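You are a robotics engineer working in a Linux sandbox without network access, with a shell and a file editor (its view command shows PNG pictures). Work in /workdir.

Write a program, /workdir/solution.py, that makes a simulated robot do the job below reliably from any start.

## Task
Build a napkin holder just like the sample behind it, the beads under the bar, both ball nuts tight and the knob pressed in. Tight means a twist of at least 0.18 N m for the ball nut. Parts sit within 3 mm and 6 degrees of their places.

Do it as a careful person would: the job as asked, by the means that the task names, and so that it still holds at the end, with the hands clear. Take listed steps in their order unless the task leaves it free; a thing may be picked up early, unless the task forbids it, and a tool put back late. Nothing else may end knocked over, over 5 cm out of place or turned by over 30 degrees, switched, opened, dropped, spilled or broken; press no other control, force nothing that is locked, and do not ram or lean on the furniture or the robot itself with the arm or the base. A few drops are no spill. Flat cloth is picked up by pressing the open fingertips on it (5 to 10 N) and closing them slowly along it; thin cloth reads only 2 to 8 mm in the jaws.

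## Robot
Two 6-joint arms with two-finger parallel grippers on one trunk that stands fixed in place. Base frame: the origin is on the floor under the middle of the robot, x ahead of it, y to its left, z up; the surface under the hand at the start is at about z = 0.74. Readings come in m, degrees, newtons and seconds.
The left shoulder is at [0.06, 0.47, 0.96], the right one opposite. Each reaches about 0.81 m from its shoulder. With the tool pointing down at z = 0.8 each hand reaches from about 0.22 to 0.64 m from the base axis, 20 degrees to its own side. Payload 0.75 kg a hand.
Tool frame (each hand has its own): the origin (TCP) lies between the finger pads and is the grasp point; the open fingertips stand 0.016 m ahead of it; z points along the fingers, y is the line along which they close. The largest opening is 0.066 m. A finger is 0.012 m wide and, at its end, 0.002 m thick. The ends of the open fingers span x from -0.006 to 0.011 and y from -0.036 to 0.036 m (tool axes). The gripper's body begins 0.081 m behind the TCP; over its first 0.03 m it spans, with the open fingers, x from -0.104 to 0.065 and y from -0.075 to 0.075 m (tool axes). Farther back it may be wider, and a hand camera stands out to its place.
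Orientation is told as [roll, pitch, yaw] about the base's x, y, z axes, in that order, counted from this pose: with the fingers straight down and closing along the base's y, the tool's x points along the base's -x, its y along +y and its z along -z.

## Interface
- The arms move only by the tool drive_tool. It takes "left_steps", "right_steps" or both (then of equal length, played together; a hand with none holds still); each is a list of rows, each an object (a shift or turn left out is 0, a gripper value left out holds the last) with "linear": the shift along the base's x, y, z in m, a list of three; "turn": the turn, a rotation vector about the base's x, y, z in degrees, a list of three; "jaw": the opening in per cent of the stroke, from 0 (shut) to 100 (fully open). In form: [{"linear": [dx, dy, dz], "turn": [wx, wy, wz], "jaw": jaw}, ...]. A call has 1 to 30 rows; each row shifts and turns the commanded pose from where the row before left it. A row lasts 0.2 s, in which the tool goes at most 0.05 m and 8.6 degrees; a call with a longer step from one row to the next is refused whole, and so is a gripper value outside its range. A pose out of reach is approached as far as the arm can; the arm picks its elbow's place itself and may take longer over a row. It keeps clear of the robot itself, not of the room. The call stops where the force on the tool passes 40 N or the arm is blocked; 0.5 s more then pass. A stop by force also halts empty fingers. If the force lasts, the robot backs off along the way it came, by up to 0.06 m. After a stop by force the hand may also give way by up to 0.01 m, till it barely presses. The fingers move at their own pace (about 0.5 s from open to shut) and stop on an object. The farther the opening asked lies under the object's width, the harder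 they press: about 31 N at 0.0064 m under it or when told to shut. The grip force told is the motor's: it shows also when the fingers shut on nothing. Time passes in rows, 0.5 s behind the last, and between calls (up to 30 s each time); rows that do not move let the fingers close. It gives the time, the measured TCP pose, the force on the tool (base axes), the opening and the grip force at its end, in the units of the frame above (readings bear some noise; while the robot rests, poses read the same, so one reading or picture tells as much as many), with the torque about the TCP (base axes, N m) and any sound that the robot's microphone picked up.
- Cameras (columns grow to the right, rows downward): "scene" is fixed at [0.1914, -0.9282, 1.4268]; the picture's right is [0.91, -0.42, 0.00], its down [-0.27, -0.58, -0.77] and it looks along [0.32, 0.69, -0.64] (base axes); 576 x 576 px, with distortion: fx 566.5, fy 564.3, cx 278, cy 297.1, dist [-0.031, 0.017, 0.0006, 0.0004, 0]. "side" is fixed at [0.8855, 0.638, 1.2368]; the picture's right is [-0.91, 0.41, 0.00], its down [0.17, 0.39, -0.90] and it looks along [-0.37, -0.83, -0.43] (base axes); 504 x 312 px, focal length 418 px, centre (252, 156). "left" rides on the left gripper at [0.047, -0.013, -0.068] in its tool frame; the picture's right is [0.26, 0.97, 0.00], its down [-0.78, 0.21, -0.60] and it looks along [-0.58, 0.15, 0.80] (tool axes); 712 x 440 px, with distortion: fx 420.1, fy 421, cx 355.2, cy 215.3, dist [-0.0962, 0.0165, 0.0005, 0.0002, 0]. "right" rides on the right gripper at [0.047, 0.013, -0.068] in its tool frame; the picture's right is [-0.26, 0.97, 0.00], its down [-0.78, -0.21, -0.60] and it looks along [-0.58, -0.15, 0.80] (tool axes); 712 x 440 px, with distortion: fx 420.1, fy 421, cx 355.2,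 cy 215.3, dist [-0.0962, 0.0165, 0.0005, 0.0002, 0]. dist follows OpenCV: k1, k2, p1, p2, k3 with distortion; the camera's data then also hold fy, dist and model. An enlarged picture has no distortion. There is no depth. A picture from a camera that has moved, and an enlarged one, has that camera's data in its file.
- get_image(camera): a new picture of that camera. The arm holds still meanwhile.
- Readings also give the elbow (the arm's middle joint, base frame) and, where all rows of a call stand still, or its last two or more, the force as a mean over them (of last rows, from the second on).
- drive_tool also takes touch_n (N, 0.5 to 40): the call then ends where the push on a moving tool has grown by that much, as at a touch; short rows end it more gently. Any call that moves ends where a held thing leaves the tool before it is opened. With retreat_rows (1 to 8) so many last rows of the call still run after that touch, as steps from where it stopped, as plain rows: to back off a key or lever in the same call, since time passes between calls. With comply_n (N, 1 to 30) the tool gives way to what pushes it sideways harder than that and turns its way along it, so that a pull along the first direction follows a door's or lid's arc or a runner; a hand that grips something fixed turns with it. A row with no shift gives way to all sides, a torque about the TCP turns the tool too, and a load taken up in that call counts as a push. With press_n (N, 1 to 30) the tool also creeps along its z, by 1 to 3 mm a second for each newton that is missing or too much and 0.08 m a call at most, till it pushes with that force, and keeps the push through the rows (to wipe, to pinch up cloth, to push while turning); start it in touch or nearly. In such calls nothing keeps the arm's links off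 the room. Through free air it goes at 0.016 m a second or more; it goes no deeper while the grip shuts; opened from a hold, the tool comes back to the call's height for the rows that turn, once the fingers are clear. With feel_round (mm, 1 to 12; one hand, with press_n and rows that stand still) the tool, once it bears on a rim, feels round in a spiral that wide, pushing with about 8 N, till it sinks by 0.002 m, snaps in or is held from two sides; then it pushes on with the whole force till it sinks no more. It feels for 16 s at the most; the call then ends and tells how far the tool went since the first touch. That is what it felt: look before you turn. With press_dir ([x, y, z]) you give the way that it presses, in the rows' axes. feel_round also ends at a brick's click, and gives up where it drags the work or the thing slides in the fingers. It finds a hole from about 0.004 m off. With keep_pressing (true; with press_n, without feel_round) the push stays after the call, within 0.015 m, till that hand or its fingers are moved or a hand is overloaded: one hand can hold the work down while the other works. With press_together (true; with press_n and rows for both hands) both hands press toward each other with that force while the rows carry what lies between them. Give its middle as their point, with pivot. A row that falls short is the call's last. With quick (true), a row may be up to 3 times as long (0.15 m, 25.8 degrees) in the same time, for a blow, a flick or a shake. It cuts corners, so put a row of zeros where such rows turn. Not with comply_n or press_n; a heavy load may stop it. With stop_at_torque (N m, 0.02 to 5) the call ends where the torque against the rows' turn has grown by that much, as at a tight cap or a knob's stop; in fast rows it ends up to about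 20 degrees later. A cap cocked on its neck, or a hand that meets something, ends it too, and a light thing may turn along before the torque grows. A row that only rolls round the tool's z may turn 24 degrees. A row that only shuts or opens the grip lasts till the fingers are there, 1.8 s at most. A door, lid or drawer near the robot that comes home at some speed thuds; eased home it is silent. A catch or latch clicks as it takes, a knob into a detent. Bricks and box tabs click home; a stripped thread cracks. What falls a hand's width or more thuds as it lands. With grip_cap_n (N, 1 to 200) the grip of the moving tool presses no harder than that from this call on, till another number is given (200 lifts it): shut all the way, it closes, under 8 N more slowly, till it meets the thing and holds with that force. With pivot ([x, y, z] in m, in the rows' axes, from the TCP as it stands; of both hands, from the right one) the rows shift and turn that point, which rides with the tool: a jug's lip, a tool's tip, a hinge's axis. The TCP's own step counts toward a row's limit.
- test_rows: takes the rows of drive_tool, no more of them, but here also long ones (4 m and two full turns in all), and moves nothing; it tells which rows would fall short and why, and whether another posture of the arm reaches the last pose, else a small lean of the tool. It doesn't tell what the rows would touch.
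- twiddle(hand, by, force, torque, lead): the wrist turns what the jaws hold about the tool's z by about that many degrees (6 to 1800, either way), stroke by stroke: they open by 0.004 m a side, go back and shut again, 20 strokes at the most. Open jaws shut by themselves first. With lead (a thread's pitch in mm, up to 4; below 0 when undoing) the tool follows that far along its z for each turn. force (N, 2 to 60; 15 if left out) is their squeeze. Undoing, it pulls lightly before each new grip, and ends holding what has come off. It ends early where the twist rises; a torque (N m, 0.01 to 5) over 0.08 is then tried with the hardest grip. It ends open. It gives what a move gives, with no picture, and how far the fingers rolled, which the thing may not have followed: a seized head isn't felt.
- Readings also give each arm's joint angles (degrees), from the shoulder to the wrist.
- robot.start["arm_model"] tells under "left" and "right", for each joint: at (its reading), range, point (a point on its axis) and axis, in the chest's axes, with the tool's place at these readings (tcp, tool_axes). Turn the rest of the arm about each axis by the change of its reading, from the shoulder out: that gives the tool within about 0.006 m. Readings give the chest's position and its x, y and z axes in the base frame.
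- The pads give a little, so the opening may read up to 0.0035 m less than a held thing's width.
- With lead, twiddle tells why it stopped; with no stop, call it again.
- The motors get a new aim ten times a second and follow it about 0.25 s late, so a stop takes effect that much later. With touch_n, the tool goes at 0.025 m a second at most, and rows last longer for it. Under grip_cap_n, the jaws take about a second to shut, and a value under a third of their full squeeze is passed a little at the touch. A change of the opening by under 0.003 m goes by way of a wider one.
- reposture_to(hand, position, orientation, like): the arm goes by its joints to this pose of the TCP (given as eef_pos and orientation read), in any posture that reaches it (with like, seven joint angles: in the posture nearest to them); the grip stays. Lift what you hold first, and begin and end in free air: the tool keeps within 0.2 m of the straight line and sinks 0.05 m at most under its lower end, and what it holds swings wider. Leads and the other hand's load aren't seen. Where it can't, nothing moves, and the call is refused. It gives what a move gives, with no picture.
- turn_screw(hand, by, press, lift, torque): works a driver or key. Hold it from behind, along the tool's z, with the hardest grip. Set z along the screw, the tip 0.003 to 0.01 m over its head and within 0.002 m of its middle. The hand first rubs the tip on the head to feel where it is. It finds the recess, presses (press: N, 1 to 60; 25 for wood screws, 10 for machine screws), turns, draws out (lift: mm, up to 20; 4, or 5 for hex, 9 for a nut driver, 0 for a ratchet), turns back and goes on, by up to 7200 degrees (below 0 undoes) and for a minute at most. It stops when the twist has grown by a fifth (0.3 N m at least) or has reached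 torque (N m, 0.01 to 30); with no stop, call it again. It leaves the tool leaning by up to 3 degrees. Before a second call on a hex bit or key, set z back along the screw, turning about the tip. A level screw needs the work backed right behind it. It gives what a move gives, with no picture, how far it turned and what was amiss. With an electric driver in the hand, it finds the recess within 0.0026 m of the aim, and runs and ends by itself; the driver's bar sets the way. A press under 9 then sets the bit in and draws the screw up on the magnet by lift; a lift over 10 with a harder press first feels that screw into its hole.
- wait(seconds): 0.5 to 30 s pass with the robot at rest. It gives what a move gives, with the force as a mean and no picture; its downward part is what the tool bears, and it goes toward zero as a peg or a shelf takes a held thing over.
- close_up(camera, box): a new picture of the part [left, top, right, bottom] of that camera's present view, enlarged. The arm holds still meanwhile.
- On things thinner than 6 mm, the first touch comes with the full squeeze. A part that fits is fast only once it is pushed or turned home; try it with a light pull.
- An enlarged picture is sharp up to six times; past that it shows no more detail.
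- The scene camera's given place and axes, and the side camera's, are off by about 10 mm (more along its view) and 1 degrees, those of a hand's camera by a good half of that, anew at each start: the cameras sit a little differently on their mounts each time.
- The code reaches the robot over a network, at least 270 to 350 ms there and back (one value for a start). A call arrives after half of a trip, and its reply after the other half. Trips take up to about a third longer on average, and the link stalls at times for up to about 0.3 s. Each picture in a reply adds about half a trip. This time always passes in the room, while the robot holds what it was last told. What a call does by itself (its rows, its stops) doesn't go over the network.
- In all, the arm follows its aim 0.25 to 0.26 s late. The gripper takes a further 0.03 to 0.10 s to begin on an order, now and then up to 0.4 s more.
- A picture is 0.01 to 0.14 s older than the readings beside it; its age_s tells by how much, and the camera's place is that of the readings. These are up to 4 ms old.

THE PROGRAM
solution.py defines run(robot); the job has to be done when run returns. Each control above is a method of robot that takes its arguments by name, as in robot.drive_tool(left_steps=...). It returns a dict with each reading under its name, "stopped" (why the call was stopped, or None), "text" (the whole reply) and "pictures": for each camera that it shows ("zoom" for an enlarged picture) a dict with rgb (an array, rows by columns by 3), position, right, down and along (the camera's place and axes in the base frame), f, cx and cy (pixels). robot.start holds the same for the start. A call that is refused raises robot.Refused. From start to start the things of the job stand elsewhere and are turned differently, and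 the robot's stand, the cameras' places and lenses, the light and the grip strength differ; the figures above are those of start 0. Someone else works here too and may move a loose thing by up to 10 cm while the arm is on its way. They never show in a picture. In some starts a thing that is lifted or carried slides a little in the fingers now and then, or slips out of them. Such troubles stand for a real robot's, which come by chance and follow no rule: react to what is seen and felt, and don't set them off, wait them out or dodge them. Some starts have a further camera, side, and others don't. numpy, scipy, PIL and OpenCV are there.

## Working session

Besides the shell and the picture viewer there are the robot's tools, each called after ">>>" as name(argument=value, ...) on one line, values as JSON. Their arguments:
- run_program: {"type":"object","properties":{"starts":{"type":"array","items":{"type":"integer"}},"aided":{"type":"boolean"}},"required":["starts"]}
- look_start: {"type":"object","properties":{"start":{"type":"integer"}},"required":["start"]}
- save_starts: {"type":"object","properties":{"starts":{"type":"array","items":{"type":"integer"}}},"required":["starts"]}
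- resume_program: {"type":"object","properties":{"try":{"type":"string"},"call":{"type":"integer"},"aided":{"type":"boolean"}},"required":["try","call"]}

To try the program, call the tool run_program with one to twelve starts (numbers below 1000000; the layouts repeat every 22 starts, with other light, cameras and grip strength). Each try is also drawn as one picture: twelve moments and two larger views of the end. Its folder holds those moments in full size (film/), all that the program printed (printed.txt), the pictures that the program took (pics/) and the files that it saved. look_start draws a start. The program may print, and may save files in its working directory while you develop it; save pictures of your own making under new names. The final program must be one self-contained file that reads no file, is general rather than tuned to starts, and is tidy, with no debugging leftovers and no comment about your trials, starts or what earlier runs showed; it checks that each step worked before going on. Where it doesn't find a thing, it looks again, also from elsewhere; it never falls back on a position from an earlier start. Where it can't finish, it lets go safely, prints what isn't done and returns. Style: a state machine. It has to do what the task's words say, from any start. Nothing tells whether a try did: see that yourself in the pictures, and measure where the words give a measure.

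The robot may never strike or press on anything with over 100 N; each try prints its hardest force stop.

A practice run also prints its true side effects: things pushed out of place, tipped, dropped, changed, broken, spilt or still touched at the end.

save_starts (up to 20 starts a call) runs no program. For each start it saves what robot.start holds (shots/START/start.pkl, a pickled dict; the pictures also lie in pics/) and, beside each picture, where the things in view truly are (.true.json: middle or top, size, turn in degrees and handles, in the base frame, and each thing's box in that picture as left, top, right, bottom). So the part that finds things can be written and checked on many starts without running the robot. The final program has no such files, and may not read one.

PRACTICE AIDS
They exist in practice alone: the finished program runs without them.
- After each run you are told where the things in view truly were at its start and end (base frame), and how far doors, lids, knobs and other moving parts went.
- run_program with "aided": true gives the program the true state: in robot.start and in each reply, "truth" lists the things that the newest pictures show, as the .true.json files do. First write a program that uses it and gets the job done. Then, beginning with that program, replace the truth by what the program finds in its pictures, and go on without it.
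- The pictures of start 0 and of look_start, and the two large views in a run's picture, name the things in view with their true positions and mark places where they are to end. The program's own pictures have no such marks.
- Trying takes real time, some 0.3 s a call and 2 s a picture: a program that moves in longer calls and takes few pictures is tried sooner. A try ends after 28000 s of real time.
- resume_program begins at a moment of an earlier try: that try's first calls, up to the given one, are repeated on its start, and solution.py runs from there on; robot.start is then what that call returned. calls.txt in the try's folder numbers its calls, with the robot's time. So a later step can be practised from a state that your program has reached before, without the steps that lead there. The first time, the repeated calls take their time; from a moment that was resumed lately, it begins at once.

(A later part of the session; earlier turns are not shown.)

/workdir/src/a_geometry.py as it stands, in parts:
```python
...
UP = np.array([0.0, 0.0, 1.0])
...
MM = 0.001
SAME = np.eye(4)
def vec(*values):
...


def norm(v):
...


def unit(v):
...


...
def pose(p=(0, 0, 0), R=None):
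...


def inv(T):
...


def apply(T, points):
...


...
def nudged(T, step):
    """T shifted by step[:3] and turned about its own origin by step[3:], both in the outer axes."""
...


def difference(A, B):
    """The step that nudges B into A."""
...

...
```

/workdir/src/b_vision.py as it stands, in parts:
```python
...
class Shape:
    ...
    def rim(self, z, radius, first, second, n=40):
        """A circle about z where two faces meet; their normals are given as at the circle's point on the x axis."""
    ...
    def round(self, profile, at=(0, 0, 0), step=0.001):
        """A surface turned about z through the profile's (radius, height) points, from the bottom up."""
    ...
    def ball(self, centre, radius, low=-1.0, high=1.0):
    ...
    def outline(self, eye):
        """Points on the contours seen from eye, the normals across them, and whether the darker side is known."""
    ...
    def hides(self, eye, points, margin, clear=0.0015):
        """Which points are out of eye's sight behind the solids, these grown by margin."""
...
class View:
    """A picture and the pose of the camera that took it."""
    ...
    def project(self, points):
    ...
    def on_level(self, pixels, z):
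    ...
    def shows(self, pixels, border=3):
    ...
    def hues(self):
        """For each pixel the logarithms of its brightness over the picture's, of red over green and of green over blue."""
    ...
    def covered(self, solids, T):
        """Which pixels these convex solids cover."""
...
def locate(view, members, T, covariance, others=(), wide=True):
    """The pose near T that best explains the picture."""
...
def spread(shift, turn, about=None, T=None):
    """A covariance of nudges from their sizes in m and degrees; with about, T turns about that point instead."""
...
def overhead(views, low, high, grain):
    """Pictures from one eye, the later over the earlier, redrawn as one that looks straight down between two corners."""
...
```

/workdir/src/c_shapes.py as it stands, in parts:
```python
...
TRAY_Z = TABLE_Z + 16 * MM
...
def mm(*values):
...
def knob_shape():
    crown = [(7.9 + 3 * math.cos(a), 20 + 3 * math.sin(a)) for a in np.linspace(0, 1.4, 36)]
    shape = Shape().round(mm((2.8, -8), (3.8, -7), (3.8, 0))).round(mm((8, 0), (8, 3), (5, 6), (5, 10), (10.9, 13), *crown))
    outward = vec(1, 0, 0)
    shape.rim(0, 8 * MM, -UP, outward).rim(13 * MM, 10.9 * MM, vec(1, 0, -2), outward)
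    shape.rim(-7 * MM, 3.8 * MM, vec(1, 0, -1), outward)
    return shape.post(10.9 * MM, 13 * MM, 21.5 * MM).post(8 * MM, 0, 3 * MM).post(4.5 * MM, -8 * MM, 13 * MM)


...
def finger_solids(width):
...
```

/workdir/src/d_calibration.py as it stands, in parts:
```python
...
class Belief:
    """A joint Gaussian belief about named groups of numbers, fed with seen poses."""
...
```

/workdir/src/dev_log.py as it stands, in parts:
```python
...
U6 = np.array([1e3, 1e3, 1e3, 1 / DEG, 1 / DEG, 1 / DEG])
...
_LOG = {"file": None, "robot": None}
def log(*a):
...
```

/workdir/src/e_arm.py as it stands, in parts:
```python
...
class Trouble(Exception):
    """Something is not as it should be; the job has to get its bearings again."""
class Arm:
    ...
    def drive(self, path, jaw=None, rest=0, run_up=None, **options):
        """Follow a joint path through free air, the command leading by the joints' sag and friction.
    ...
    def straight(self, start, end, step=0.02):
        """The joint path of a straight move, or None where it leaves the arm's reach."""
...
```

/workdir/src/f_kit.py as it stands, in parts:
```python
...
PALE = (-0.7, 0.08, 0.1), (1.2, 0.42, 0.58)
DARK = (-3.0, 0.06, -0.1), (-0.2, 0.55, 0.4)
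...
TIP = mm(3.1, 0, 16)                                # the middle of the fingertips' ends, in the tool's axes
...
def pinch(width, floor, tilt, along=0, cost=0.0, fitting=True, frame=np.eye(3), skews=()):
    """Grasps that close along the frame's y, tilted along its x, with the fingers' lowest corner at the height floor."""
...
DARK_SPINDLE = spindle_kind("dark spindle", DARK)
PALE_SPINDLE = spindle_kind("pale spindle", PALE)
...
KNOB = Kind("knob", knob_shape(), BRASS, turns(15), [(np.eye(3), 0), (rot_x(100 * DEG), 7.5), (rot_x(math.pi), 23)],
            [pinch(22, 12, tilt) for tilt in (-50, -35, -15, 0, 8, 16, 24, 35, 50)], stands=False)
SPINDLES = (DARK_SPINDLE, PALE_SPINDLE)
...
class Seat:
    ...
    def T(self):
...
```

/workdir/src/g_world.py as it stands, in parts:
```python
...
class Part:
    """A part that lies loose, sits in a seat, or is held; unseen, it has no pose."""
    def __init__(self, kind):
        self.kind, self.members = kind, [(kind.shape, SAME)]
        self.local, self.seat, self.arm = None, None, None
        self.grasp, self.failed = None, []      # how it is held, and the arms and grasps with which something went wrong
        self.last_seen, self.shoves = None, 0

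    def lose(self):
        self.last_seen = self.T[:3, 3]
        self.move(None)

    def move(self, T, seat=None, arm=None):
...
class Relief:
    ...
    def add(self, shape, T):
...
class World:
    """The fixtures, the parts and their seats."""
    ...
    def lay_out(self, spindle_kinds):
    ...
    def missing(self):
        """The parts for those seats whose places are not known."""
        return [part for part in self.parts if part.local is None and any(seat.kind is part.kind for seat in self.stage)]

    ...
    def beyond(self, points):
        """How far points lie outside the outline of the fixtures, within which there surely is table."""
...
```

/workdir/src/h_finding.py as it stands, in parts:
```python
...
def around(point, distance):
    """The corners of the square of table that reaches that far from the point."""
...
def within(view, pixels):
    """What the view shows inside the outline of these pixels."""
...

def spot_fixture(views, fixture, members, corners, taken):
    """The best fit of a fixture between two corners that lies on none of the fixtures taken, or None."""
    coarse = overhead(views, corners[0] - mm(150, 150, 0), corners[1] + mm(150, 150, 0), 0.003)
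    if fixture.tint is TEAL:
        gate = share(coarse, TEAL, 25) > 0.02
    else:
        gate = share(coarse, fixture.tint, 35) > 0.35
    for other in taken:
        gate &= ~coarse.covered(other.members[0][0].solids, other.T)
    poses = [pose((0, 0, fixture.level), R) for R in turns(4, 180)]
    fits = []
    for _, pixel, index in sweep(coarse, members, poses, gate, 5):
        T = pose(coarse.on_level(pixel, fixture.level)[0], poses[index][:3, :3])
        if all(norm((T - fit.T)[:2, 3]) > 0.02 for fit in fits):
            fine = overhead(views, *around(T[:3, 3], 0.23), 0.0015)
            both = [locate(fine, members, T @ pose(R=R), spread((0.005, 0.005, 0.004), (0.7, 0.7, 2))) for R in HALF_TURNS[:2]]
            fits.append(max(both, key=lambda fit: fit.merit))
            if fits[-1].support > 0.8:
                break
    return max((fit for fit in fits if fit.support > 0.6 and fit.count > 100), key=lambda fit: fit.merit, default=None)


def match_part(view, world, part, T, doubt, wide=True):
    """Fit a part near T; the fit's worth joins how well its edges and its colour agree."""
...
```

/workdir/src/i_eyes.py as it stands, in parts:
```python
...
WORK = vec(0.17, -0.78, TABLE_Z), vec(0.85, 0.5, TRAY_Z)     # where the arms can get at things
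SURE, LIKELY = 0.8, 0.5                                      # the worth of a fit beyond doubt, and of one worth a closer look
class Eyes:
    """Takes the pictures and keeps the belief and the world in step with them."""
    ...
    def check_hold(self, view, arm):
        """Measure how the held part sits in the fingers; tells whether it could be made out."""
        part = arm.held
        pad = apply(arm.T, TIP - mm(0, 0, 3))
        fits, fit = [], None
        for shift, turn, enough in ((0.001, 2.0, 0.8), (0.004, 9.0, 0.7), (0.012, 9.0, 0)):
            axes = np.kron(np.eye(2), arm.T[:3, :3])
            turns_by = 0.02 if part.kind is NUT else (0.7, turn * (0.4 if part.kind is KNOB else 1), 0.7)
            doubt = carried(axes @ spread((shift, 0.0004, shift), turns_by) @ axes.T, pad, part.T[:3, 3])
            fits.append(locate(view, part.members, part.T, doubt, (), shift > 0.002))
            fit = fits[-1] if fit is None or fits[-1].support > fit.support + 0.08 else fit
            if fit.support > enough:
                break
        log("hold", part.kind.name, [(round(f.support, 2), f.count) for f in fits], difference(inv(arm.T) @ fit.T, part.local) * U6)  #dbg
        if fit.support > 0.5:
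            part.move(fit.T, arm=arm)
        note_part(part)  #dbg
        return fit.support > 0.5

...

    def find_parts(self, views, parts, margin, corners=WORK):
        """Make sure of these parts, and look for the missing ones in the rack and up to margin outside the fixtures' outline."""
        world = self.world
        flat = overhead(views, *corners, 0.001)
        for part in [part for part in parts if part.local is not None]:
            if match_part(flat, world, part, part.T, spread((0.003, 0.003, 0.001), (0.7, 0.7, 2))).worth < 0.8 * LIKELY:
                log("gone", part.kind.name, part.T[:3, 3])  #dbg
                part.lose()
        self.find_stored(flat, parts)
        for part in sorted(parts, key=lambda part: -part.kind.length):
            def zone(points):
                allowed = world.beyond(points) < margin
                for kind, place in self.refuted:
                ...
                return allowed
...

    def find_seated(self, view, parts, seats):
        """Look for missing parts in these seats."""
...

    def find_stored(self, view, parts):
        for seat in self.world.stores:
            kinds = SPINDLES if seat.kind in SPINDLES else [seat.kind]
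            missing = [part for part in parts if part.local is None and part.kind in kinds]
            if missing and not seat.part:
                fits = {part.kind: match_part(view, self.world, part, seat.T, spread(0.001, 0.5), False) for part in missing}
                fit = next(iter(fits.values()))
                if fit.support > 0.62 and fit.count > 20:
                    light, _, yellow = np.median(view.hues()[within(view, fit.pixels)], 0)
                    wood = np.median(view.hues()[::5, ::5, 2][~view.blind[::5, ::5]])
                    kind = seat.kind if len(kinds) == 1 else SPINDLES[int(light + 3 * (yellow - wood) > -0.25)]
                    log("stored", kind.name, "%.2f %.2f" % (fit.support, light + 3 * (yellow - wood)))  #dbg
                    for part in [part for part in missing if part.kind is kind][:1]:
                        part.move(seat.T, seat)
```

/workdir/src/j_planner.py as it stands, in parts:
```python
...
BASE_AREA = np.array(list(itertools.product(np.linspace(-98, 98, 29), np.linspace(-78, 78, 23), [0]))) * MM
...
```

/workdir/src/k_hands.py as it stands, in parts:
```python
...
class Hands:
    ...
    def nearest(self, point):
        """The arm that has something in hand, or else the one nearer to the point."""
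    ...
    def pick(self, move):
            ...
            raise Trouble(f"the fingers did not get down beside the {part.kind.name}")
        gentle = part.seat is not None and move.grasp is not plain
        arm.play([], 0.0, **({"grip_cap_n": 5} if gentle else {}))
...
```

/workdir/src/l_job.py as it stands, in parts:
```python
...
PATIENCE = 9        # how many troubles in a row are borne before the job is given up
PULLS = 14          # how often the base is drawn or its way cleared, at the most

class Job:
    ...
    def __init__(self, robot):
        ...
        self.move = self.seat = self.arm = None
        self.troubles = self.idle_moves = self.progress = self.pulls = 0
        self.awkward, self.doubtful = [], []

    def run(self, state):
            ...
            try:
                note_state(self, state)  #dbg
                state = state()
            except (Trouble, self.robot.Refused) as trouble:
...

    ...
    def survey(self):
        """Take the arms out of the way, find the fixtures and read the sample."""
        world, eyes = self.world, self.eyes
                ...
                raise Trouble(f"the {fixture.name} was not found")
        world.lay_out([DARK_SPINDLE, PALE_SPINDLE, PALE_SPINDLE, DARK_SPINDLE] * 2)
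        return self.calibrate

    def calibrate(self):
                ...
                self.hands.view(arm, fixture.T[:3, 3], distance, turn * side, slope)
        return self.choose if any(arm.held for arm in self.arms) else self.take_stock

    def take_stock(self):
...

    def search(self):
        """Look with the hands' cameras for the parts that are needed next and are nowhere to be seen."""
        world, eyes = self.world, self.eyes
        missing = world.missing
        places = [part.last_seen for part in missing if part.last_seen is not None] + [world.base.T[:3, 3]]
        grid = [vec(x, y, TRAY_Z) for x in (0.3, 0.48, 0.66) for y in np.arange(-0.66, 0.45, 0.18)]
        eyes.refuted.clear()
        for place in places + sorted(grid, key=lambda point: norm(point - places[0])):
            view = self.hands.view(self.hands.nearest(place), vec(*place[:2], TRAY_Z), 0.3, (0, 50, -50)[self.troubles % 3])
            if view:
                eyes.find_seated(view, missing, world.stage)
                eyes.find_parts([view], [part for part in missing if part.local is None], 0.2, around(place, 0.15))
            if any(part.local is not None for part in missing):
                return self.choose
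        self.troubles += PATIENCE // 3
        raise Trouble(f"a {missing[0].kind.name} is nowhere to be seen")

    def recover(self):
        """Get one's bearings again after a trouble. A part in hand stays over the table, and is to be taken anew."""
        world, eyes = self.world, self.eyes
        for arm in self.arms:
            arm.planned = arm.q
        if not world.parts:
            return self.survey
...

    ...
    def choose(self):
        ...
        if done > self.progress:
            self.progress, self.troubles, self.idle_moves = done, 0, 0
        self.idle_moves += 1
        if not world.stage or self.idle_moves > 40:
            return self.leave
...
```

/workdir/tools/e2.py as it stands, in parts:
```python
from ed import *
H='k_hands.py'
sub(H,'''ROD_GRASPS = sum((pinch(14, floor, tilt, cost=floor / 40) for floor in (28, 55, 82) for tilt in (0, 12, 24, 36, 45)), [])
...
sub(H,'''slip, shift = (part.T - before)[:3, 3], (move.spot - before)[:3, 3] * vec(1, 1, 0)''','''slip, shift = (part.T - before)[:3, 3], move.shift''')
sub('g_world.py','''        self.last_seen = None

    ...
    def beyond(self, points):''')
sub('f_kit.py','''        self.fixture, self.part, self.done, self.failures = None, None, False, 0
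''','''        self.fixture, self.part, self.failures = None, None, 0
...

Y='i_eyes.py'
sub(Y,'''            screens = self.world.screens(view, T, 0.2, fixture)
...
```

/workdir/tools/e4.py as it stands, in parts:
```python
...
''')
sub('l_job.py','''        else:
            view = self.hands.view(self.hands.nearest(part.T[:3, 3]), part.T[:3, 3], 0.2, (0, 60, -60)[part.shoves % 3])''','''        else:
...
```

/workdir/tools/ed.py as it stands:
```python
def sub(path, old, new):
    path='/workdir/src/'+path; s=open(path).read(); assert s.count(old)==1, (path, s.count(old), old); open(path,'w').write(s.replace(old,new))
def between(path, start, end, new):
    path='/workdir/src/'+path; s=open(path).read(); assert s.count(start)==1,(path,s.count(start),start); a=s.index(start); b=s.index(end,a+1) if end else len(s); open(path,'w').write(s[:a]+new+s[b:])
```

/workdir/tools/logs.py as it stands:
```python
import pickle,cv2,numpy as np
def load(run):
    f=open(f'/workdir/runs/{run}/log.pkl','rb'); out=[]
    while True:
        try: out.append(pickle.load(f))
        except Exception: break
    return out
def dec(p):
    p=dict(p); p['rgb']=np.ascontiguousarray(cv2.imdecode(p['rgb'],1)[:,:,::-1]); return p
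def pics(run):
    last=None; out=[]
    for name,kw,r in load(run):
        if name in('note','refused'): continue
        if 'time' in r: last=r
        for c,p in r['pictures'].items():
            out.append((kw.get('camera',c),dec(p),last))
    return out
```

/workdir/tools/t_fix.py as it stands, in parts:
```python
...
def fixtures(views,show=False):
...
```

View /workdir/view/out.png

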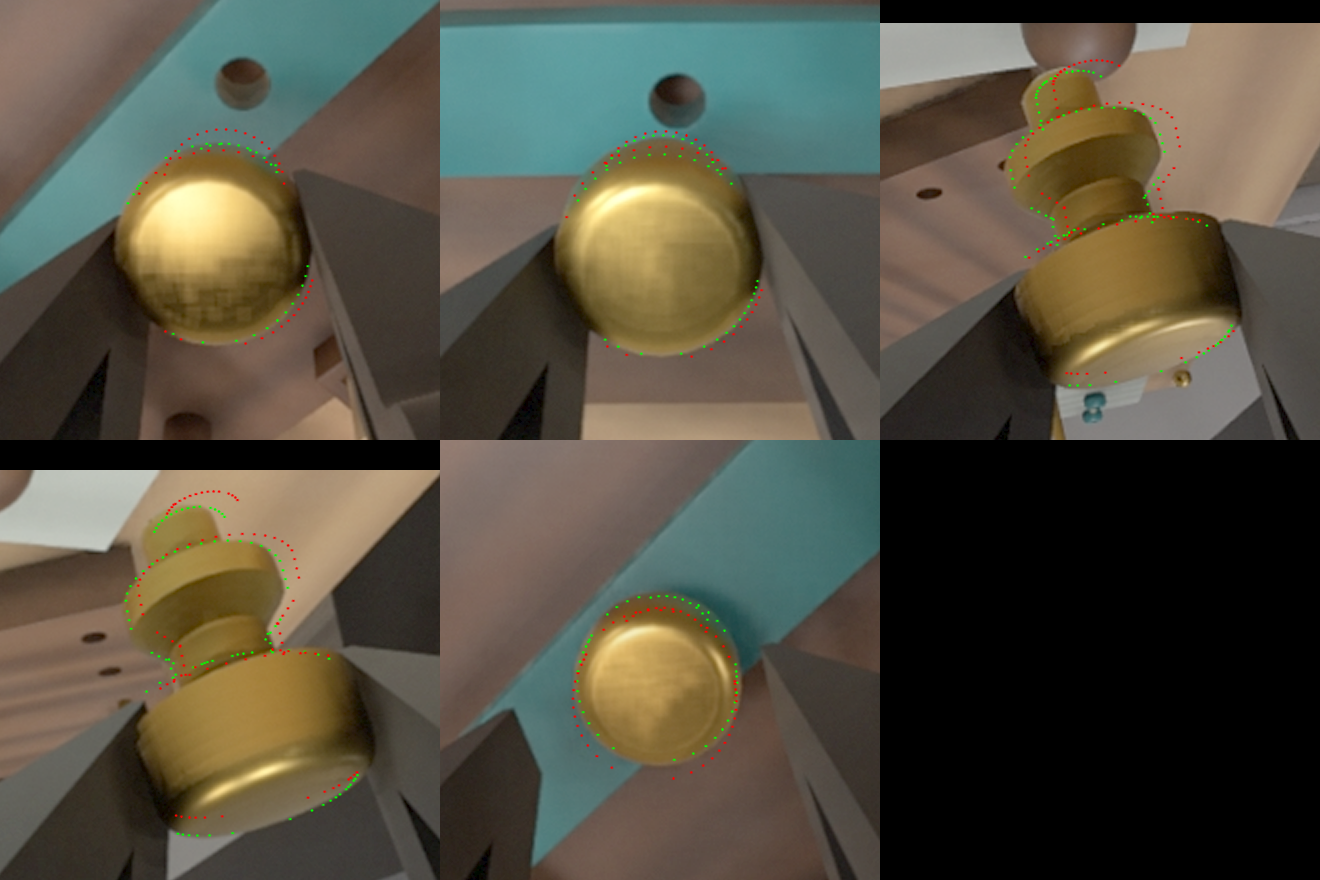

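```bash
cd /workdir/tools; python3 - <<'EOF'
from ed import *
sub('c_shapes.py','''    shape.rim(-7 * MM, 3.8 * MM, vec(1, 0, -1), outward)
''','''    shape.rim(-7 * MM, 3.8 * MM, vec(1, 0, -1), outward).ball(mm(0, 0, 20), 10.9 * MM, 19 * MM, 21.6 * MM)
''')
import re,glob,numpy as np,collections
rows=collections.defaultdict(list)
for f in sorted(glob.glob('/workdir/runs/0[12]*/out.txt')):
    if int(f.split('/')[-2][:3])<18: continue
    kind=None; go=None
    for l in open(f):
        m=re.search(r'MOVE (.*?) (left|right)',l)
        if m: kind=m.group(1)
        m=re.search(r'go (left|right) \[(.*?)\]',l)
        if m: p=np.array(m.group(2).split(),float); go=np.hypot(p[0]-.06,p[1]-(.47 if m.group(1)=='left' else -.47))
        m=re.search(r'\] down \[(.*?)\]',l)
        if m: d=np.array(m.group(1).split(),float); rows[kind].append((np.hypot(*d[:2]),go))
for k,v in rows.items():
    v=np.array(v); print(k,len(v),np.percentile(v[:,0],[50,75,90,100]).round(1))
v=np.vstack(list(rows.values()))
for a in np.arange(0.2,0.75,0.05):
    s=v[(v[:,1]>a)&(v[:,1]<=a+.05),0]
    if len(s): print('%.2f'%a,len(s),np.percentile(s,[50,90]).round(1))
EOF
python3 t_calls.py 024_start4 43 48 x | cut -c1-260
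```

```text
None 20 [1.2 1.5 2.5 3.2]
bead 44 [1.  1.5 2.5 4.5]
bar 14 [1.  1.4 1.8 2.4]
dark spindle 66 [0.9 1.3 1.8 2.7]
pale spindle 38 [1.1 1.4 1.7 2.5]
name plate 16 [0.9 1.3 1.8 2.6]
rail 17 [1.  1.7 2.1 2.5]
collar 18 [1.1 1.7 2.3 3.3]
ball nut 50 [0.8 1.  1.6 3.4]
knob 3 [0.6 0.7 0.8 0.9]
0.20 4 [0.8 0.8]
0.25 10 [0.9 2.9]
0.30 18 [1.  2.6]
0.35 30 [0.9 2.1]
0.40 45 [1.1 1.8]
0.45 58 [0.9 1.8]
0.50 38 [0.9 1.4]
0.55 35 [1.  1.9]
0.60 33 [0.9 1.8]
0.65 14 [1.1 1.9]
0.70 1 [1.4 1.4]
43 r 9 cmd [-15.6  39.1 -26.4] [-2.3  2.6  0.3] got [-11.7  34.5 -24.1] q [ -22.6   32.   113.3   37.    74.4 -149.7] F [-0.5 -0.7  1.5] w30.7 t82.0 
     ["right joints allow a turn about the tool's z of: [320.0, -20.0]"]
44 r 8 cmd [ 2.2 -1.1  0.7] [0. 0. 0.] got [ 0.1 -0.2  0.2] q [ -22.6   32.3  113.    37.    74.8 -149.6] F [-0.8  0.4  2.2] w30.7 t84.5 
     ["right joints allow a turn about the tool's z of: [320.0, -20.0]"]
45 r 8 cmd [ 1.5 -0.8  0.6] [-0.2 -0.4 -0. ] got [ 1.7 -1.   0.4] q [ -22.6   32.1  113.    37.    74.5 -149.6] F [-1.2  0.2  1.4] w30.7 t87.0 
     ["right joints allow a turn about the tool's z of: [320.0, -20.0]"]
46 r 5 cmd [  0.    0.  -19.5] [0. 0. 0.] got [ -2.6   0.8 -20.3] q [ -22.6   35.2  112.9   37.4   72.3 -151.4] F [-3.2  0.7  1.7] w30.7 t88.8 
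     ["right joints allow a turn about the tool's z of: [320.0, -20.0]"]
47 r 1 cmd [0. 0. 0.] [0 0 0] got [0.5 0.1 0. ] q [ -22.6   35.2  112.9   37.4   72.2 -151.5] F [-2.6  0.6  1.3] w20.0 t90.0 
     ["right joints allow a turn about the tool's z of: [320.0, -20.0]"]
48 r 5 cmd [-2.4  0.5 27.4] [-0.2 -0.1  0. ] got [-1.1  0.6 22.1] q [ -22.6   31.6  113.7   37.    74.6 -149.7] F [ 3.2 -1.2 -2.8] w20.0 t91.9 
     ["right joints allow a turn about the tool's z of: [320.0, -20.0]"]
```

```bash
cd /workdir/tools; cat > t_st.py <<'EOF'
from lib import *
import glob,pickle
runs=sys.argv[1:]
for run in runs:
    snaps=sorted(glob.glob('/workdir/runs/%s/snap_*_choose.pkl'%run))
    if not snaps: continue
    last=int(snaps[0].split('snap_')[1][:4]); S=pickle.load(open(snaps[0],'rb'))
    b=Belief(); b.mean,b.covariance,b.slots=S['belief']; w=World(b); w.lay_out([DARK_SPINDLE,PALE_SPINDLE,PALE_SPINDLE,DARK_SPINDLE]*2)
    n=0; hand=[]; scene=[]; cur=None
    for name,kw,r in load(run):
        if name not in('note','refused','start'):
            n+=1; cur=None
            if n>last: break
            if r.get('pictures'):
                cur=View(dec(list(r['pictures'].values())[0]))
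                if kw['camera']=='scene':
                    if name=='get_image': scene=[]
                    cur.T=nudged(S['scene'],b['scene'])@inv(S['scene'])@cur.T; scene.append(cur)
        elif name=='note' and kw=='view' and cur:
            cur.T=r[1]@inv(SAME); rack=dict(r[4])['rack']; cur.T=w.rack.T@inv(rack)@cur.T
            cur.blind=cur.covered(finger_solids(r[3]),w.rack.T@inv(rack)@r[2]); hand.append(cur)
    part=Part(PALE_SPINDLE)
    for tag,flat in (('scene',overhead(scene,*WORK,0.001)),('hand',overhead([hand[4]],*around(w.rack.T[:3,3],0.15),0.001))):
        out=[]
        for seat in w.stores[:8]:
            fit=match_part(flat,w,part,seat.T,spread(0.001,0.5),False)
            if fit.count>20:
                h=np.median(flat.hues()[within(flat,fit.pixels)],0)
                px=flat.project(apply(w.rack.T,BASE_AREA)); u,v=px[flat.shows(px)].astype(int).T; g=np.median(flat.hues()[v,u],0)
                out.append((fit.support,*(h-g)))
        o=np.array(out); o=o[np.argsort(o[:,1]+3*o[:,3])]
        print(run,tag,'sup',o[:,0].min().round(2),'L',o[:,1],'Y',o[:,3],'S',(o[:,1]+3*o[:,3]).round(1))
EOF
python3 t_st.py $(ls ../runs | grep "^019\|^023") 2>&1 | cut -c1-230
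```

```text
019_start1 scene sup 0.79 L [-1.13 -1.07 -0.93 -0.97 -0.28 -0.29 -0.27 -0.34] Y [0.15 0.15 0.19 0.22 0.28 0.29 0.29 0.31] S [-0.7 -0.6 -0.4 -0.3  0.6  0.6  0.6  0.6]
019_start1 hand sup 0.72 L [-1.32 -1.1  -1.13 -0.94 -0.74 -0.8  -0.61 -0.34] Y [0.1  0.05 0.13 0.07 0.26 0.31 0.28 0.24] S [-1.  -0.9 -0.7 -0.7  0.   0.1  0.2  0.4]
019_start11 scene sup 0.76 L [-1.04 -0.99 -0.93 -0.81 -0.22 -0.25 -0.34 -0.24] Y [0.13 0.13 0.17 0.16 0.27 0.28 0.31 0.29] S [-0.7 -0.6 -0.4 -0.3  0.6  0.6  0.6  0.6]
019_start11 hand sup 0.7 L [-1.24 -1.02 -1.1  -0.87 -0.79 -0.69 -0.46 -0.26] Y [0.08 0.05 0.13 0.09 0.24 0.29 0.27 0.25] S [-1.  -0.9 -0.7 -0.6 -0.1  0.2  0.4  0.5]
019_start13 scene sup 0.72 L [-0.92 -0.87 -0.97 -0.83 -0.47 -0.38 -0.37 -0.34] Y [0.1  0.08 0.14 0.09 0.28 0.25 0.26 0.26] S [-0.6 -0.6 -0.6 -0.6  0.4  0.4  0.4  0.4]
019_start13 hand sup 0.73 L [-1.23 -0.93 -1.13 -0.87 -0.45 -0.59 -0.42 -0.48] Y [0.12 0.08 0.15 0.11 0.25 0.3  0.25 0.27] S [-0.9 -0.7 -0.7 -0.5  0.3  0.3  0.3  0.3]
019_start16 scene sup 0.77 L [-1.15 -1.1  -1.   -0.92 -0.36 -0.27 -0.31 -0.28] Y [0.15 0.17 0.2  0.2  0.3  0.28 0.3  0.29] S [-0.7 -0.6 -0.4 -0.3  0.5  0.6  0.6  0.6]
019_start16 hand sup 0.69 L [-1.37 -1.09 -1.11 -0.87 -0.71 -0.72 -0.54 -0.28] Y [0.12 0.06 0.14 0.09 0.27 0.32 0.28 0.24] S [-1.  -0.9 -0.7 -0.6  0.1  0.2  0.3  0.5]
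019_start18 scene sup 0.8 L [-1.19 -1.13 -1.08 -0.97 -0.41 -0.35 -0.39 -0.35] Y [0.13 0.13 0.2  0.17 0.3  0.28 0.3  0.29] S [-0.8 -0.7 -0.5 -0.5  0.5  0.5  0.5  0.5]
019_start18 hand sup 0.73 L [-1.2  -1.04 -0.85 -0.79 -0.59 -0.53 -0.39 -0.37] Y [0.08 0.11 0.05 0.1  0.25 0.28 0.24 0.25] S [-1.  -0.7 -0.7 -0.5  0.1  0.3  0.3  0.4]
019_start20 scene sup 0.78 L [-1.03 -0.96 -0.9  -0.95 -0.43 -0.37 -0.36 -0.38] Y [0.09 0.11 0.14 0.16 0.28 0.26 0.26 0.27] S [-0.7 -0.6 -0.5 -0.5  0.4  0.4  0.4  0.4]
019_start20 hand sup 0.77 L [-1.33 -1.06 -1.06 -0.84 -0.64 -0.43 -0.32] Y [0.11 0.06 0.13 0.09 0.31 0.28 0.24] S [-1.  -0.9 -0.7 -0.6  0.3  0.4  0.4]
019_start21 scene sup 0.76 L [-1.03 -0.94 -0.95 -0.77 -0.32 -0.35 -0.42 -0.28] Y [0.11 0.11 0.16 0.13 0.26 0.27 0.31 0.28] S [-0.7 -0.6 -0.5 -0.4  0.5  0.5  0.5  0.6]
019_start21 hand sup 0.78 L [-1.34 -1.1  -1.15 -0.88 -0.66 -0.66 -0.48 -0.32] Y [0.13 0.07 0.16 0.1  0.28 0.32 0.29 0.25] S [-1.  -0.9 -0.7 -0.6  0.2  0.3  0.4  0.4]
019_start6 scene sup 0.74 L [-1.01 -0.99 -0.99 -0.8  -0.35 -0.37 -0.4  -0.44] Y [0.1  0.09 0.13 0.11 0.26 0.27 0.29 0.31] S [-0.7 -0.7 -0.6 -0.5  0.4  0.4  0.5  0.5]
019_start6 hand sup 0.74 L [-1.14 -0.77 -0.76 -0.56 -0.6  -0.44 -0.39] Y [0.07 0.04 0.08 0.24 0.28 0.26 0.26] S [-0.9 -0.6 -0.5  0.2  0.2  0.3  0.4]
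023_start0 scene sup 0.17 L [-0.51 -0.44 -0.75 -0.73 -0.72  0.01  0.01 -0.01] Y [-0.1  -0.    0.19  0.22  0.22  0.27  0.27  0.28] S [-0.8 -0.4 -0.2 -0.1 -0.1  0.8  0.8  0.8]
023_start0 hand sup 0.7 L [-1.29 -1.06 -1.14 -0.91 -0.7  -0.77 -0.58 -0.35] Y [0.1  0.06 0.13 0.08 0.26 0.3  0.27 0.24] S [-1.  -0.9 -0.8 -0.7  0.1  0.1  0.2  0.4]
023_start4 scene sup 0.76 L [-0.99 -0.88 -0.82 -0.94 -0.37 -0.3  -0.32 -0.32] Y [0.1  0.11 0.12 0.16 0.27 0.26 0.27 0.27] S [-0.7 -0.5 -0.5 -0.5  0.4  0.5  0.5  0.5]
023_start4 hand sup 0.74 L [-1.31 -1.11 -1.1  -0.9  -0.69 -0.63 -0.49 -0.4 ] Y [0.1  0.06 0.13 0.08 0.27 0.29 0.26 0.24] S [-1.  -0.9 -0.7 -0.6  0.1  0.2  0.3  0.3]
023_start7 scene sup 0.76 L [-0.9  -0.79 -0.77 -0.85 -0.25 -0.25 -0.23 -0.2 ] Y [0.12 0.12 0.13 0.17 0.26 0.27 0.27 0.26] S [-0.5 -0.4 -0.4 -0.4  0.5  0.6  0.6  0.6]
023_start7 hand sup 0.7 L [-1.38 -1.15 -1.17 -0.97 -0.75 -0.74 -0.59 -0.36] Y [0.12 0.07 0.15 0.09 0.28 0.32 0.28 0.25] S [-1.  -1.  -0.7 -0.7  0.1  0.2  0.2  0.4]
```

```bash
cd /workdir/tools; cp -r ../src ../bak/src_024; python3 - <<'EOF'
from ed import *
# vision helpers
sub('h_finding.py','''def spot_fixture(''','''def steep(view, points):
    """Whether the view looks down on each point steeply enough to tell what lies there."""
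    sight = points - view.T[:3, 3]
    return np.linalg.norm(sight[..., :2], axis=-1) < -1.15 * sight[..., 2]


def paleness(view, pixels):
    """How light and yellow the view is at these pixels, which tells pale wood from dark."""
    u, v = np.round(pixels).astype(int).T
    light, _, yellow = np.median(view.hues()[v, u], 0)
    return light + 8 * yellow


def spot_fixture(''')
between('i_eyes.py','    def find_parts(','    def find_seated','''    def doubted(self, kind, points):
        """Whether a part of this kind has been looked for in vain at each of the points."""
        return np.any([np.linalg.norm((points - place)[..., :2], axis=-1) < 0.015 for other, place in self.refuted if other is kind], 0)

    def find_parts(self, views, parts, margin, corners=WORK):
        """Make sure of these parts, and look for the missing ones in the rack and up to margin outside the fixtures' outline."""
        world = self.world
        flat = overhead(views, *corners, 0.001)
        for part in [part for part in parts if part.local is not None and steep(flat, part.T[:3, 3])]:
            if match_part(flat, world, part, part.T, spread((0.003, 0.003, 0.001), (0.7, 0.7, 2))).worth < 0.8 * LIKELY:
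                log("gone", part.kind.name, part.T[:3, 3])  #dbg
                part.lose()
        self.find_stored(flat, parts)
        absent = set()
        for part in sorted(parts, key=lambda part: -part.kind.length):
            if part.local is None and part.kind not in absent:
                fit = self.search(flat, part, lambda points: (world.beyond(points) < margin) & steep(flat, points)
                                  & ~self.doubted(part.kind, points))
                log("search", part.kind.name, fit and (round(float(fit.worth), 2), fit.T[:3, 3] * 1e3, fit.T[2, :3]))  #dbg
                if fit and fit.worth > (0.72 if part.kind.tint in (PALE, DARK) else LIKELY) and fit.count > 20:
                    part.move(fit.T)
                else:
                    absent.add(part.kind)

''')
between('i_eyes.py','    def find_stored(',None,'''    def find_stored(self, view, parts):
        """Look for missing parts in the rack; a spindle's wood is judged against the rack's own colour."""
        ground = view.project(apply(self.world.rack.T, BASE_AREA))
        ground = ground[view.shows(ground)]
        for seat in self.world.stores:
            kinds = SPINDLES if seat.kind in SPINDLES else [seat.kind]
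            missing = [part for part in parts if part.local is None and part.kind in kinds]
            if missing and not seat.part and len(ground) > 50 and steep(view, seat.T[:3, 3]):
                fit = match_part(view, self.world, missing[0], seat.T, spread(0.001, 0.5), False)
                v, u = np.nonzero(within(view, fit.pixels))
                if fit.support > 0.62 and fit.count > 20 and len(u):
                    pale = paleness(view, np.c_[u, v]) - paleness(view, ground) > 0.95
                    kind = min(kinds, key=lambda kind: (bool(self.doubted(kind, seat.T[:3, 3])), (kind.tint is PALE) != pale))
                    log("stored", kind.name, "%.2f %.2f" % (fit.support, paleness(view, np.c_[u, v]) - paleness(view, ground)))  #dbg
                    for part in [part for part in missing if part.kind is kind][:1]:
                        part.move(seat.T, seat)

    def sample_woods(self, view):
        """How pale each of the sample's spindles looks beside the others; not a number for those that are hidden."""
        sample, woods = self.world.sample, []
        fit = locate(view, sample.members, sample.T, spread((0.005, 0.005, 0.002), (0.3, 0.3, 1)))
        eye = apply(inv(fit.T), view.T[:3, 3])
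        for shape, M in sample.members:
            if any(shape is kind.shape for kind in SPINDLES):
                points = M[:3, 3] + np.outer(np.linspace(-27, 27, 28) * MM, UP) + 0.007 * unit((eye - M[:3, 3]) * vec(1, 1, 0))
                hidden = np.any([other.hides(apply(inv(N), eye), apply(inv(N), points), 0.002)
                                 for other, N in sample.members if N is not M], 0)
                pixels = view.project(apply(fit.T, points))
                pixels = pixels[view.shows(pixels) & ~hidden]
                woods.append(paleness(view, pixels) if len(pixels) > 5 and fit.support > 0.6 else math.nan)
        woods = np.array(woods)
        log("sample", "%.2f/%d" % (fit.support, fit.count), difference(fit.T, sample.T) * U6, woods)  #dbg
        return woods - (np.nanmin(woods) + np.nanmax(woods)) / 2 if np.isfinite(woods).sum() > 4 else woods * math.nan
''')
sub('i_eyes.py','''(0.7, turn * (0.4 if part.kind is KNOB else 1), 0.7)''','''vec(0.35, 1, 0.35) * turn''')
sub('f_kit.py','''[pinch(22, 12, tilt) for tilt''','''[pinch(22, 12, tilt, cost=1.5 * (tilt < 0)) for tilt''')
# world
sub('g_world.py','''        self.last_seen, self.shoves = None, 0
''','''        self.last_seen, self.sought, self.shoves = None, False, 0
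''')
sub('g_world.py','''        self.last_seen = self.T[:3, 3]
''','''        self.last_seen, self.sought = self.T[:3, 3], False
''')
sub('g_world.py','''        """The parts for those seats whose places are not known."""
        return [part for part in self.parts if part.local is None and any(seat.kind is part.kind for seat in self.stage)]''',
'''        """The parts whose places are not known, and which are needed next or have not been searched for."""
        return [part for part in self.parts if part.local is None
                and (not part.sought or any(seat.kind is part.kind for seat in self.stage))]''')
# job
sub('l_job.py','''        world.lay_out([DARK_SPINDLE, PALE_SPINDLE, PALE_SPINDLE, DARK_SPINDLE] * 2)
''','')
sub('l_job.py','''        """Take the arms out of the way, find the fixtures and read the sample."""''','''        """Take the arms out of the way and find the fixtures."""''')
sub('l_job.py','''        return self.choose if any(arm.held for arm in self.arms) else self.take_stock
''','''        if any(arm.held for arm in self.arms):
            return self.choose
        return self.take_stock if world.parts else self.read_sample

    def read_sample(self):
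        """See in the sample which spindles are to be dark and which pale; the kit has as many of each."""
        target, woods = self.world.sample.T[:3, 3] + UP * 0.05, np.zeros(8)
        for turn, arm in itertools.product((0, 40, -40), sorted(self.arms, key=lambda arm: norm(target - arm.shoulder))):
            view = self.hands.view(arm, target, 0.32, turn, 50)
            if view:
                woods += np.nan_to_num(self.eyes.sample_woods(view))
            for sign in (1, -1):
                clear = sign * woods > 0.15
                if clear.sum() == 4 and (sign * woods < -0.15).sum() > 2:
                    log("PATTERN", (clear == (sign > 0)).astype(int), woods)  #dbg
                    self.world.lay_out([SPINDLES[int(pale)] for pale in clear == (sign > 0)])
                    return self.take_stock
        raise Trouble("the sample's spindles cannot be made out")
''')
between('l_job.py','    def search(self):','    def recover(','''    def search(self):
        """Look with the hands' cameras for the parts that are nowhere to be seen."""
        world, eyes = self.world, self.eyes
        missing = world.missing
        places = [part.last_seen for part in missing if part.last_seen is not None]
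        places += [fixture.T[:3, 3] for fixture in (world.rack, world.base, world.tray)]
        grid = [vec(x, y, TRAY_Z) for x in (0.3, 0.47, 0.64) for y in np.arange(-0.66, 0.45, 0.18)]
        eyes.refuted.clear()
        for place in places + sorted(grid, key=lambda point: norm(point - places[0])):
            view = self.hands.view(self.hands.nearest(place), vec(*place[:2], TRAY_Z), 0.3, (0, 50, -50)[self.troubles % 3])
            if view:
                eyes.find_seated(view, missing, world.stage)
                eyes.find_parts([view], [part for part in missing if part.local is None], 0.2, around(place, 0.18))
            if not world.missing:
                return self.choose
        for part in missing:
            part.sought = True
        if world.missing:
            self.troubles += PATIENCE // 3
            raise Trouble(f"a {world.missing[0].kind.name} is nowhere to be seen")
        return self.choose

''')
sub('l_job.py','''PULLS = 14 ''','''STAMINA = 150       # how many states may pass without a further part being in place
PULLS = 14 ''')
sub('l_job.py','''self.troubles = self.idle_moves =''','''self.troubles = self.idle =''')
sub('l_job.py','''            try:
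                note_state''','''            self.idle += 1
            state = self.leave if self.idle > STAMINA else state
            try:
                note_state''')
sub('l_job.py','''            self.progress, self.troubles, self.idle_moves = done, 0, 0
        self.idle_moves += 1
        if not world.stage or self.idle_moves > 40:''','''            self.progress, self.troubles, self.idle = done, 0, 0
        if not world.stage:''')
# centring before the grip
sub('k_hands.py','''        gentle = part.seat is not None''','''        if abs(apply(inv(arm.T) @ move.taking, TIP)[1]) > 0.0016:
            arm.planned = arm.q
            arm.drive(arm.straight(arm.T, move.taking, 0.002) or [], rest=1)
            log("centred", difference(arm.T @ pose(TIP), move.taking @ pose(TIP)) * U6, "y %.1f" % (apply(inv(arm.T) @ move.taking, TIP)[1] * 1e3), arm.force)  #dbg
        gentle = part.seat is not None''')
EOF
grep -n "outline" ../src/*.py | grep -v "def outline\|shape.outline\|\"\"\"" | cut -c1-170; grep -n "lay_out\|read_sample\|idle" t_mock.py t_plan.py | head
```

```text
../src/dev_log.py:93:    snap = dict(state=state.__name__, belief=(job.belief.mean, job.belief.covariance, job.belief.slots), outline=w.outline,
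../src/dev_log.py:106:    w.outline = snap["outline"]
../src/g_world.py:145:        self.stages, self.parts, self.outline = [], [], None
../src/g_world.py:152:        self.outline = ConvexHull(np.vstack([fixture.corners for fixture in self.fixtures])[:, :2]).equations
../src/g_world.py:199:        return (points[..., :2] @ self.outline[:, :2].T + self.outline[:, 2]).max(-1)
../src/j_planner.py:307:            outline, far = spread_out(new, rim), self.distances(grip).min(0)
../src/j_planner.py:308:            cost = spent[parent] + 0.06 + 5 * np.maximum(far - 0.66, 0) + 0.15 * (loose.top(outline, 7) > TABLE_Z).any(1)
../src/j_planner.py:311:                cost += weight * (fixed.top(outline, margin) > TABLE_Z).any(1)
../src/j_planner.py:312:            cost += np.where((far > 0.73) | (world.beyond(outline).max(1) > 0.025), np.inf, 0)
../src/l_job.py:204:        outline = np.vstack([apply(T, BASE_AREA) for _, T in pulls])
../src/l_job.py:205:        swept = cKDTree(outline[:, :2])
t_mock.py:39:    W.lay_out([DARK_SPINDLE,PALE_SPINDLE,PALE_SPINDLE,DARK_SPINDLE]*2)
t_plan.py:6:    W.lay_out([DARK_SPINDLE,PALE_SPINDLE,PALE_SPINDLE,DARK_SPINDLE]*2)
```

```bash
cd /workdir/tools; cat > t_sm.py <<'EOF'
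from lib import *
import glob,pickle,types
_LOG['file']=sys.stdout
mode=sys.argv[1]
for run in sys.argv[2:]:
    snaps=sorted(glob.glob('/workdir/runs/%s/snap_*_choose.pkl'%run))
    if not snaps: continue
    last=int(snaps[0].split('snap_')[1][:4]); S=pickle.load(open(snaps[0],'rb'))
    b=Belief(); b.mean,b.covariance,b.slots=S['belief']; w=World(b); w.lay_out([DARK_SPINDLE,PALE_SPINDLE,PALE_SPINDLE,DARK_SPINDLE]*2)
    E=Eyes.__new__(Eyes); E.world,E.belief,E.refuted=w,b,[]
    n=0; hand=[]; scene=[]; cur=None
    for name,kw,r in load(run):
        if name not in('note','refused','start'):
            n+=1; cur=None
            if n>last: break
            if r.get('pictures'):
                cur=View(dec(list(r['pictures'].values())[0]))
                if kw['camera']=='scene':
                    if name=='get_image': scene=[]
                    cur.T=nudged(S['scene'],b['scene'])@inv(S['scene'])@cur.T; scene.append(cur)
        elif name=='note' and kw=='view' and cur:
            rack=dict(r[4])['base']; cur.T=w.base.T@inv(rack)@r[1]
            cur.blind=cur.covered(finger_solids(r[3]),w.base.T@inv(rack)@r[2]); hand.append(cur)
    print(run, w.sample.T[:3,3])
    if mode=='s':
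        for v in hand:
            if v.shows(v.project(w.sample.T[:3,3])).all(): E.sample_woods(v)
    else:
        t=time.process_time(); E.find_parts(scene,w.parts,0.07); print('scene',time.process_time()-t,[p.kind.name for p in w.missing])
        for v in hand[4:5]+hand:
            if w.missing:
                t=time.process_time(); E.find_parts([v],w.missing,0.2,around(v.on_level(v.centre-(0,84),TRAY_Z)[0],0.18)); print('hand',time.process_time()-t,[p.kind.name for p in w.missing])
EOF
python3 t_sm.py s 023_start0 023_start4 023_start7 019_start1 019_start11 019_start21 2>&1 | cut -c1-200; python3 t_sm.py p 023_start0 023_start4 | cut -c1-200
```

```text
Traceback (most recent call last):
  File "/workdir/tools/t_sm.py", line 3, in <module>
    _LOG['file']=sys.stdout
    ^^^^
NameError: name '_LOG' is not definedTraceback (most recent call last):
  File "/workdir/tools/t_sm.py", line 3, in <module>
    _LOG['file']=sys.stdout
    ^^^^
NameError: name '_LOG' is not defined
```

```bash
cd /workdir/tools; sed -i "s/^_LOG\['file'\]=sys.stdout//" t_sm.py; python3 t_sm.py s 023_start0 023_start4 023_start7 019_start1 019_start11 019_start21 2>&1 | cut -c1-200; python3 t_sm.py p 023_start0 023_start4 | cut -c1-200
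```

```text
023_start0 [ 0.83 -0.22  0.78]
[0] sample 0.85/1089 [-2.12  0.22  0.76  0.01  0.24 -0.05] [1.35 2.98 2.73 1.79  nan 3.07 2.73 1.83]
[0] sample 0.88/990 [-1.52  0.76  1.34 -0.18 -0.01 -0.17] [1.59 2.89 2.8  1.7  1.28 3.1  2.84 1.44]
[0] sample 0.82/736 [-2.1   1.3   1.5  -0.08  0.04 -0.14] [1.6  2.93  nan  nan 1.14  nan  nan  nan]
[0] sample 0.79/961 [-1.89  1.14  1.29 -0.02 -0.12 -0.14] [0.85 2.84 2.57 1.77 0.94 2.75 2.8  1.43]
023_start4 [ 0.75 -0.11  0.78]
[0] sample 0.79/939 [-2.39 -1.14  2.05 -0.14  0.04 -0.08] [1.11 3.24 2.71 1.4  1.42 2.94  nan  nan]
[0] sample 0.78/527 [-2.59  0.47  2.18 -0.16  0.05 -0.34] [1.68 3.06 2.71 1.93  nan  nan  nan  nan]
023_start7 [ 0.78 -0.07  0.78]
[0] sample 0.67/249 [-4.53 -5.64  5.64  0.32 -0.13 -0.26] [nan nan nan nan nan nan nan nan]
[0] sample 0.75/581 [-3.51 -2.01  1.49  0.06  0.16 -0.  ] [1.73 3.36 3.04 2.15  nan  nan  nan 1.58]
[0] sample 0.79/1185 [-2.04 -0.78  0.93  0.02 -0.01  0.18] [1.44 3.36 2.86 1.57 1.53 3.37 2.64 1.32]
[0] sample 0.80/716 [-4.94  0.09  2.34 -0.09  0.26 -0.65] [1.45 3.57 3.17 1.94  nan  nan  nan  nan]
[0] sample 0.76/731 [-4.77 -0.33  1.93 -0.02  0.02  0.38] [1.28  nan  nan  nan 1.74 3.5  2.68 1.52]
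019_start1 [ 0.71 -0.13  0.78]
[0] sample 0.76/751 [-1.7  -1.29  1.47  0.02  0.05 -0.16] [1.56 3.16 2.83 1.67  nan  nan 2.18 1.92]
[0] sample 0.79/677 [-5.36  0.2   2.6  -0.24  0.09  0.1 ] [1.2  3.13  nan  nan 1.41 3.09 2.59 1.48]
[0] sample 0.75/825 [-3.61  0.1   1.12 -0.07  0.08  0.12] [0.99 3.28  nan  nan 1.44 3.55 2.83 1.42]
019_start11 [ 0.84 -0.09  0.78]
[0] sample 0.78/408 [-3.56 -3.06  3.96  0.55  0.3  -0.42] [1.24 2.79 2.74 1.68  nan  nan  nan  nan]
[0] sample 0.85/1115 [-1.41  0.07  0.77  0.02  0.27 -0.01] [1.79 3.18 2.87 1.91  nan 3.21 2.89 1.5 ]
[0] sample 0.85/944 [-2.84  0.34  1.6   0.04  0.03 -0.07] [1.5  3.12 2.78 2.18 1.7  3.33  nan 1.94]
[0] sample 0.73/823 [-2.01  1.05  1.25 -0.21  0.05 -0.09] [1.4  2.73 2.48  nan 1.07  nan 2.55  nan]
[0] sample 0.78/1080 [-0.17  0.42  0.46 -0.08 -0.05 -0.12] [1.68 2.93 2.5  1.76 0.78 3.05 2.88 1.62]
019_start21 [ 0.72 -0.03  0.78]
[0] sample 0.71/1095 [-0.13  0.11  0.05 -0.17  0.15 -0.06] [1.21 2.81 2.58 1.97 1.46 2.99 2.28 1.15]
[0] sample 0.83/759 [-2.02  1.23  1.9  -0.03  0.23 -0.67] [1.78 3.29 2.97 2.03  nan  nan  nan  nan]
023_start0 [ 0.83 -0.22  0.78]
[0] search bar (0.98, array([ 625.53, -468.96,  761.67]), array([ 0., -0.,  1.]))
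[0] search rail (0.95, array([ 452.74, -601.57,  760.93]), array([0.17, 0.11, 0.98]))
[0] search rail (0.54, array([ 300.72, -372.86,  751.07]), array([ 0.  ,  1.  , -0.01]))
[0] search dark spindle (0.55, array([ 411.43, -261.7 ,  766.4 ]), array([ 0.,  1., -0.]))
[0] search pale spindle (0.52, array([ 302.95, -310.  ,  746.41]), array([ 0.,  1., -0.]))
[0] search name plate (0.65, array([ 311.13, -400.3 ,  743.  ]), array([0., 1., 0.]))
[0] search knob (0.93, array([ 378.53, -471.62,  756.01]), array([-0.,  0.,  1.]))
[0] search ball nut (1.0, array([ 382.34, -540.89,  768.46]), array([0., 0., 1.]))
[0] search ball nut (0.93, array([ 355.84, -396.41,  768.73]), array([0., 0., 1.]))
[0] search bead None
[0] search collar (0.27, array([ 298.32, -314.97,  748.1 ]), array([-0.,  1.,  0.]))
scene 9.154705327 ['bead', 'bead', 'dark spindle', 'pale spindle', 'pale spindle', 'dark spindle', 'dark spindle', 'pale spindle', 'pale spindle', 'dark spindle', 'name plate', 'rail', 'collar', 'coll
[0] stored pale spindle 0.80 1.41
[0] stored dark spindle 0.85 -0.62
[0] stored dark spindle 0.79 -0.26
[0] stored pale spindle 0.75 1.56
[0] stored dark spindle 0.84 -0.53
[0] stored pale spindle 0.82 1.59
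[0] stored pale spindle 0.79 1.55
[0] stored dark spindle 0.74 -0.11
[0] stored name plate 0.96 1.43
[0] search rail (0.34, array([515.22, 225.3 , 759.11]), array([ 0.03, -0.55,  0.83]))
[0] search bead (0.52, array([404.29, 119.43, 765.41]), array([0., 1., 0.]))
[0] search collar (0.83, array([391.71, -59.14, 743.97]), array([-0.,  0.,  1.]))
[0] search collar None
hand 2.76405194 ['bead', 'bead', 'rail', 'collar']
[0] search rail (0.56, array([ 484.06, -341.87,  750.91]), array([-0.,  1., -0.]))
[0] search bead None
[0] search collar None
hand 2.659146678999999 ['bead', 'bead', 'rail', 'collar']
[0] search rail (0.75, array([ 470.83, -250.44,  783.05]), array([ 0.,  1., -0.]))
[0] search bead None
[0] search collar None
hand 2.743725509000001 ['bead', 'bead', 'collar']
[0] search bead None
[0] search collar (0.28, array([ 339.91, -229.88,  748.02]), array([-0.,  1.,  0.]))
hand 0.1752136499999999 ['bead', 'bead', 'collar']
[0] search bead None
[0] search collar (0.26, array([ 324.28, -260.28,  747.87]), array([ 0.,  1., -0.]))
hand 0.1869374499999985 ['bead', 'bead', 'collar']
[0] search bead (0.52, array([404.29, 119.43, 765.41]), array([0., 1., 0.]))
[0] search collar None
hand 0.19817872000000136 ['bead', 'bead', 'collar']
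[0] search bead None
[0] search collar (0.34, array([ 341.81, -216.02,  747.99]), array([-0.,  1.,  0.]))
hand 0.2222645700000001 ['bead', 'bead', 'collar']
[0] search bead None
[0] search collar (0.49, array([ 597.35, -104.74,  747.94]), array([-0.,  1., -0.]))
hand 0.2881466699999997 ['bead', 'bead', 'collar']
[0] search bead None
[0] search collar (0.18, array([ 401.78, -135.47,  747.93]), array([-0.,  1.,  0.]))
hand 0.23249801000000048 ['bead', 'bead', 'collar']
023_start4 [ 0.75 -0.11  0.78]
[0] stored pale spindle 0.76 1.87
[0] stored dark spindle 0.85 0.02
[0] stored dark spindle 0.84 -0.20
[0] stored pale spindle 0.81 1.80
[0] stored dark spindle 0.76 0.11
[0] stored pale spindle 0.76 1.84
[0] stored pale spindle 0.81 1.80
[0] stored dark spindle 0.82 0.34
[0] stored name plate 0.89 1.89
[0] search bar (0.98, array([ 571.16, -473.04,  761.67]), array([ 0., -0.,  1.]))
[0] search rail (0.99, array([ 464.55, -420.25,  761.71]), array([ 0., -0.,  1.]))
[0] search rail (0.98, array([ 349.82, -632.61,  745.39]), array([ 0., -0.,  1.]))
[0] search knob (1.0, array([ 366.56, -465.28,  755.99]), array([ 0., -0.,  1.]))
[0] search ball nut (1.0, array([ 353.25, -379.97,  768.5 ]), array([0., 0., 1.]))
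[0] search ball nut (1.0, array([ 364.36, -535.19,  768.51]), array([0., 0., 1.]))
[0] search bead (0.83, array([339.6 , 134.9 , 762.05]), array([0., 0., 1.]))
[0] search bead (0.8, array([340.49, 210.66, 761.97]), array([-0., -0.,  1.]))
[0] search collar (0.77, array([254.79, 192.38, 748.02]), array([-0.,  1.,  0.]))
[0] search collar (0.72, array([444.14, 141.31, 760.  ]), array([0., 0., 1.]))
scene 7.482901637000001 []
```

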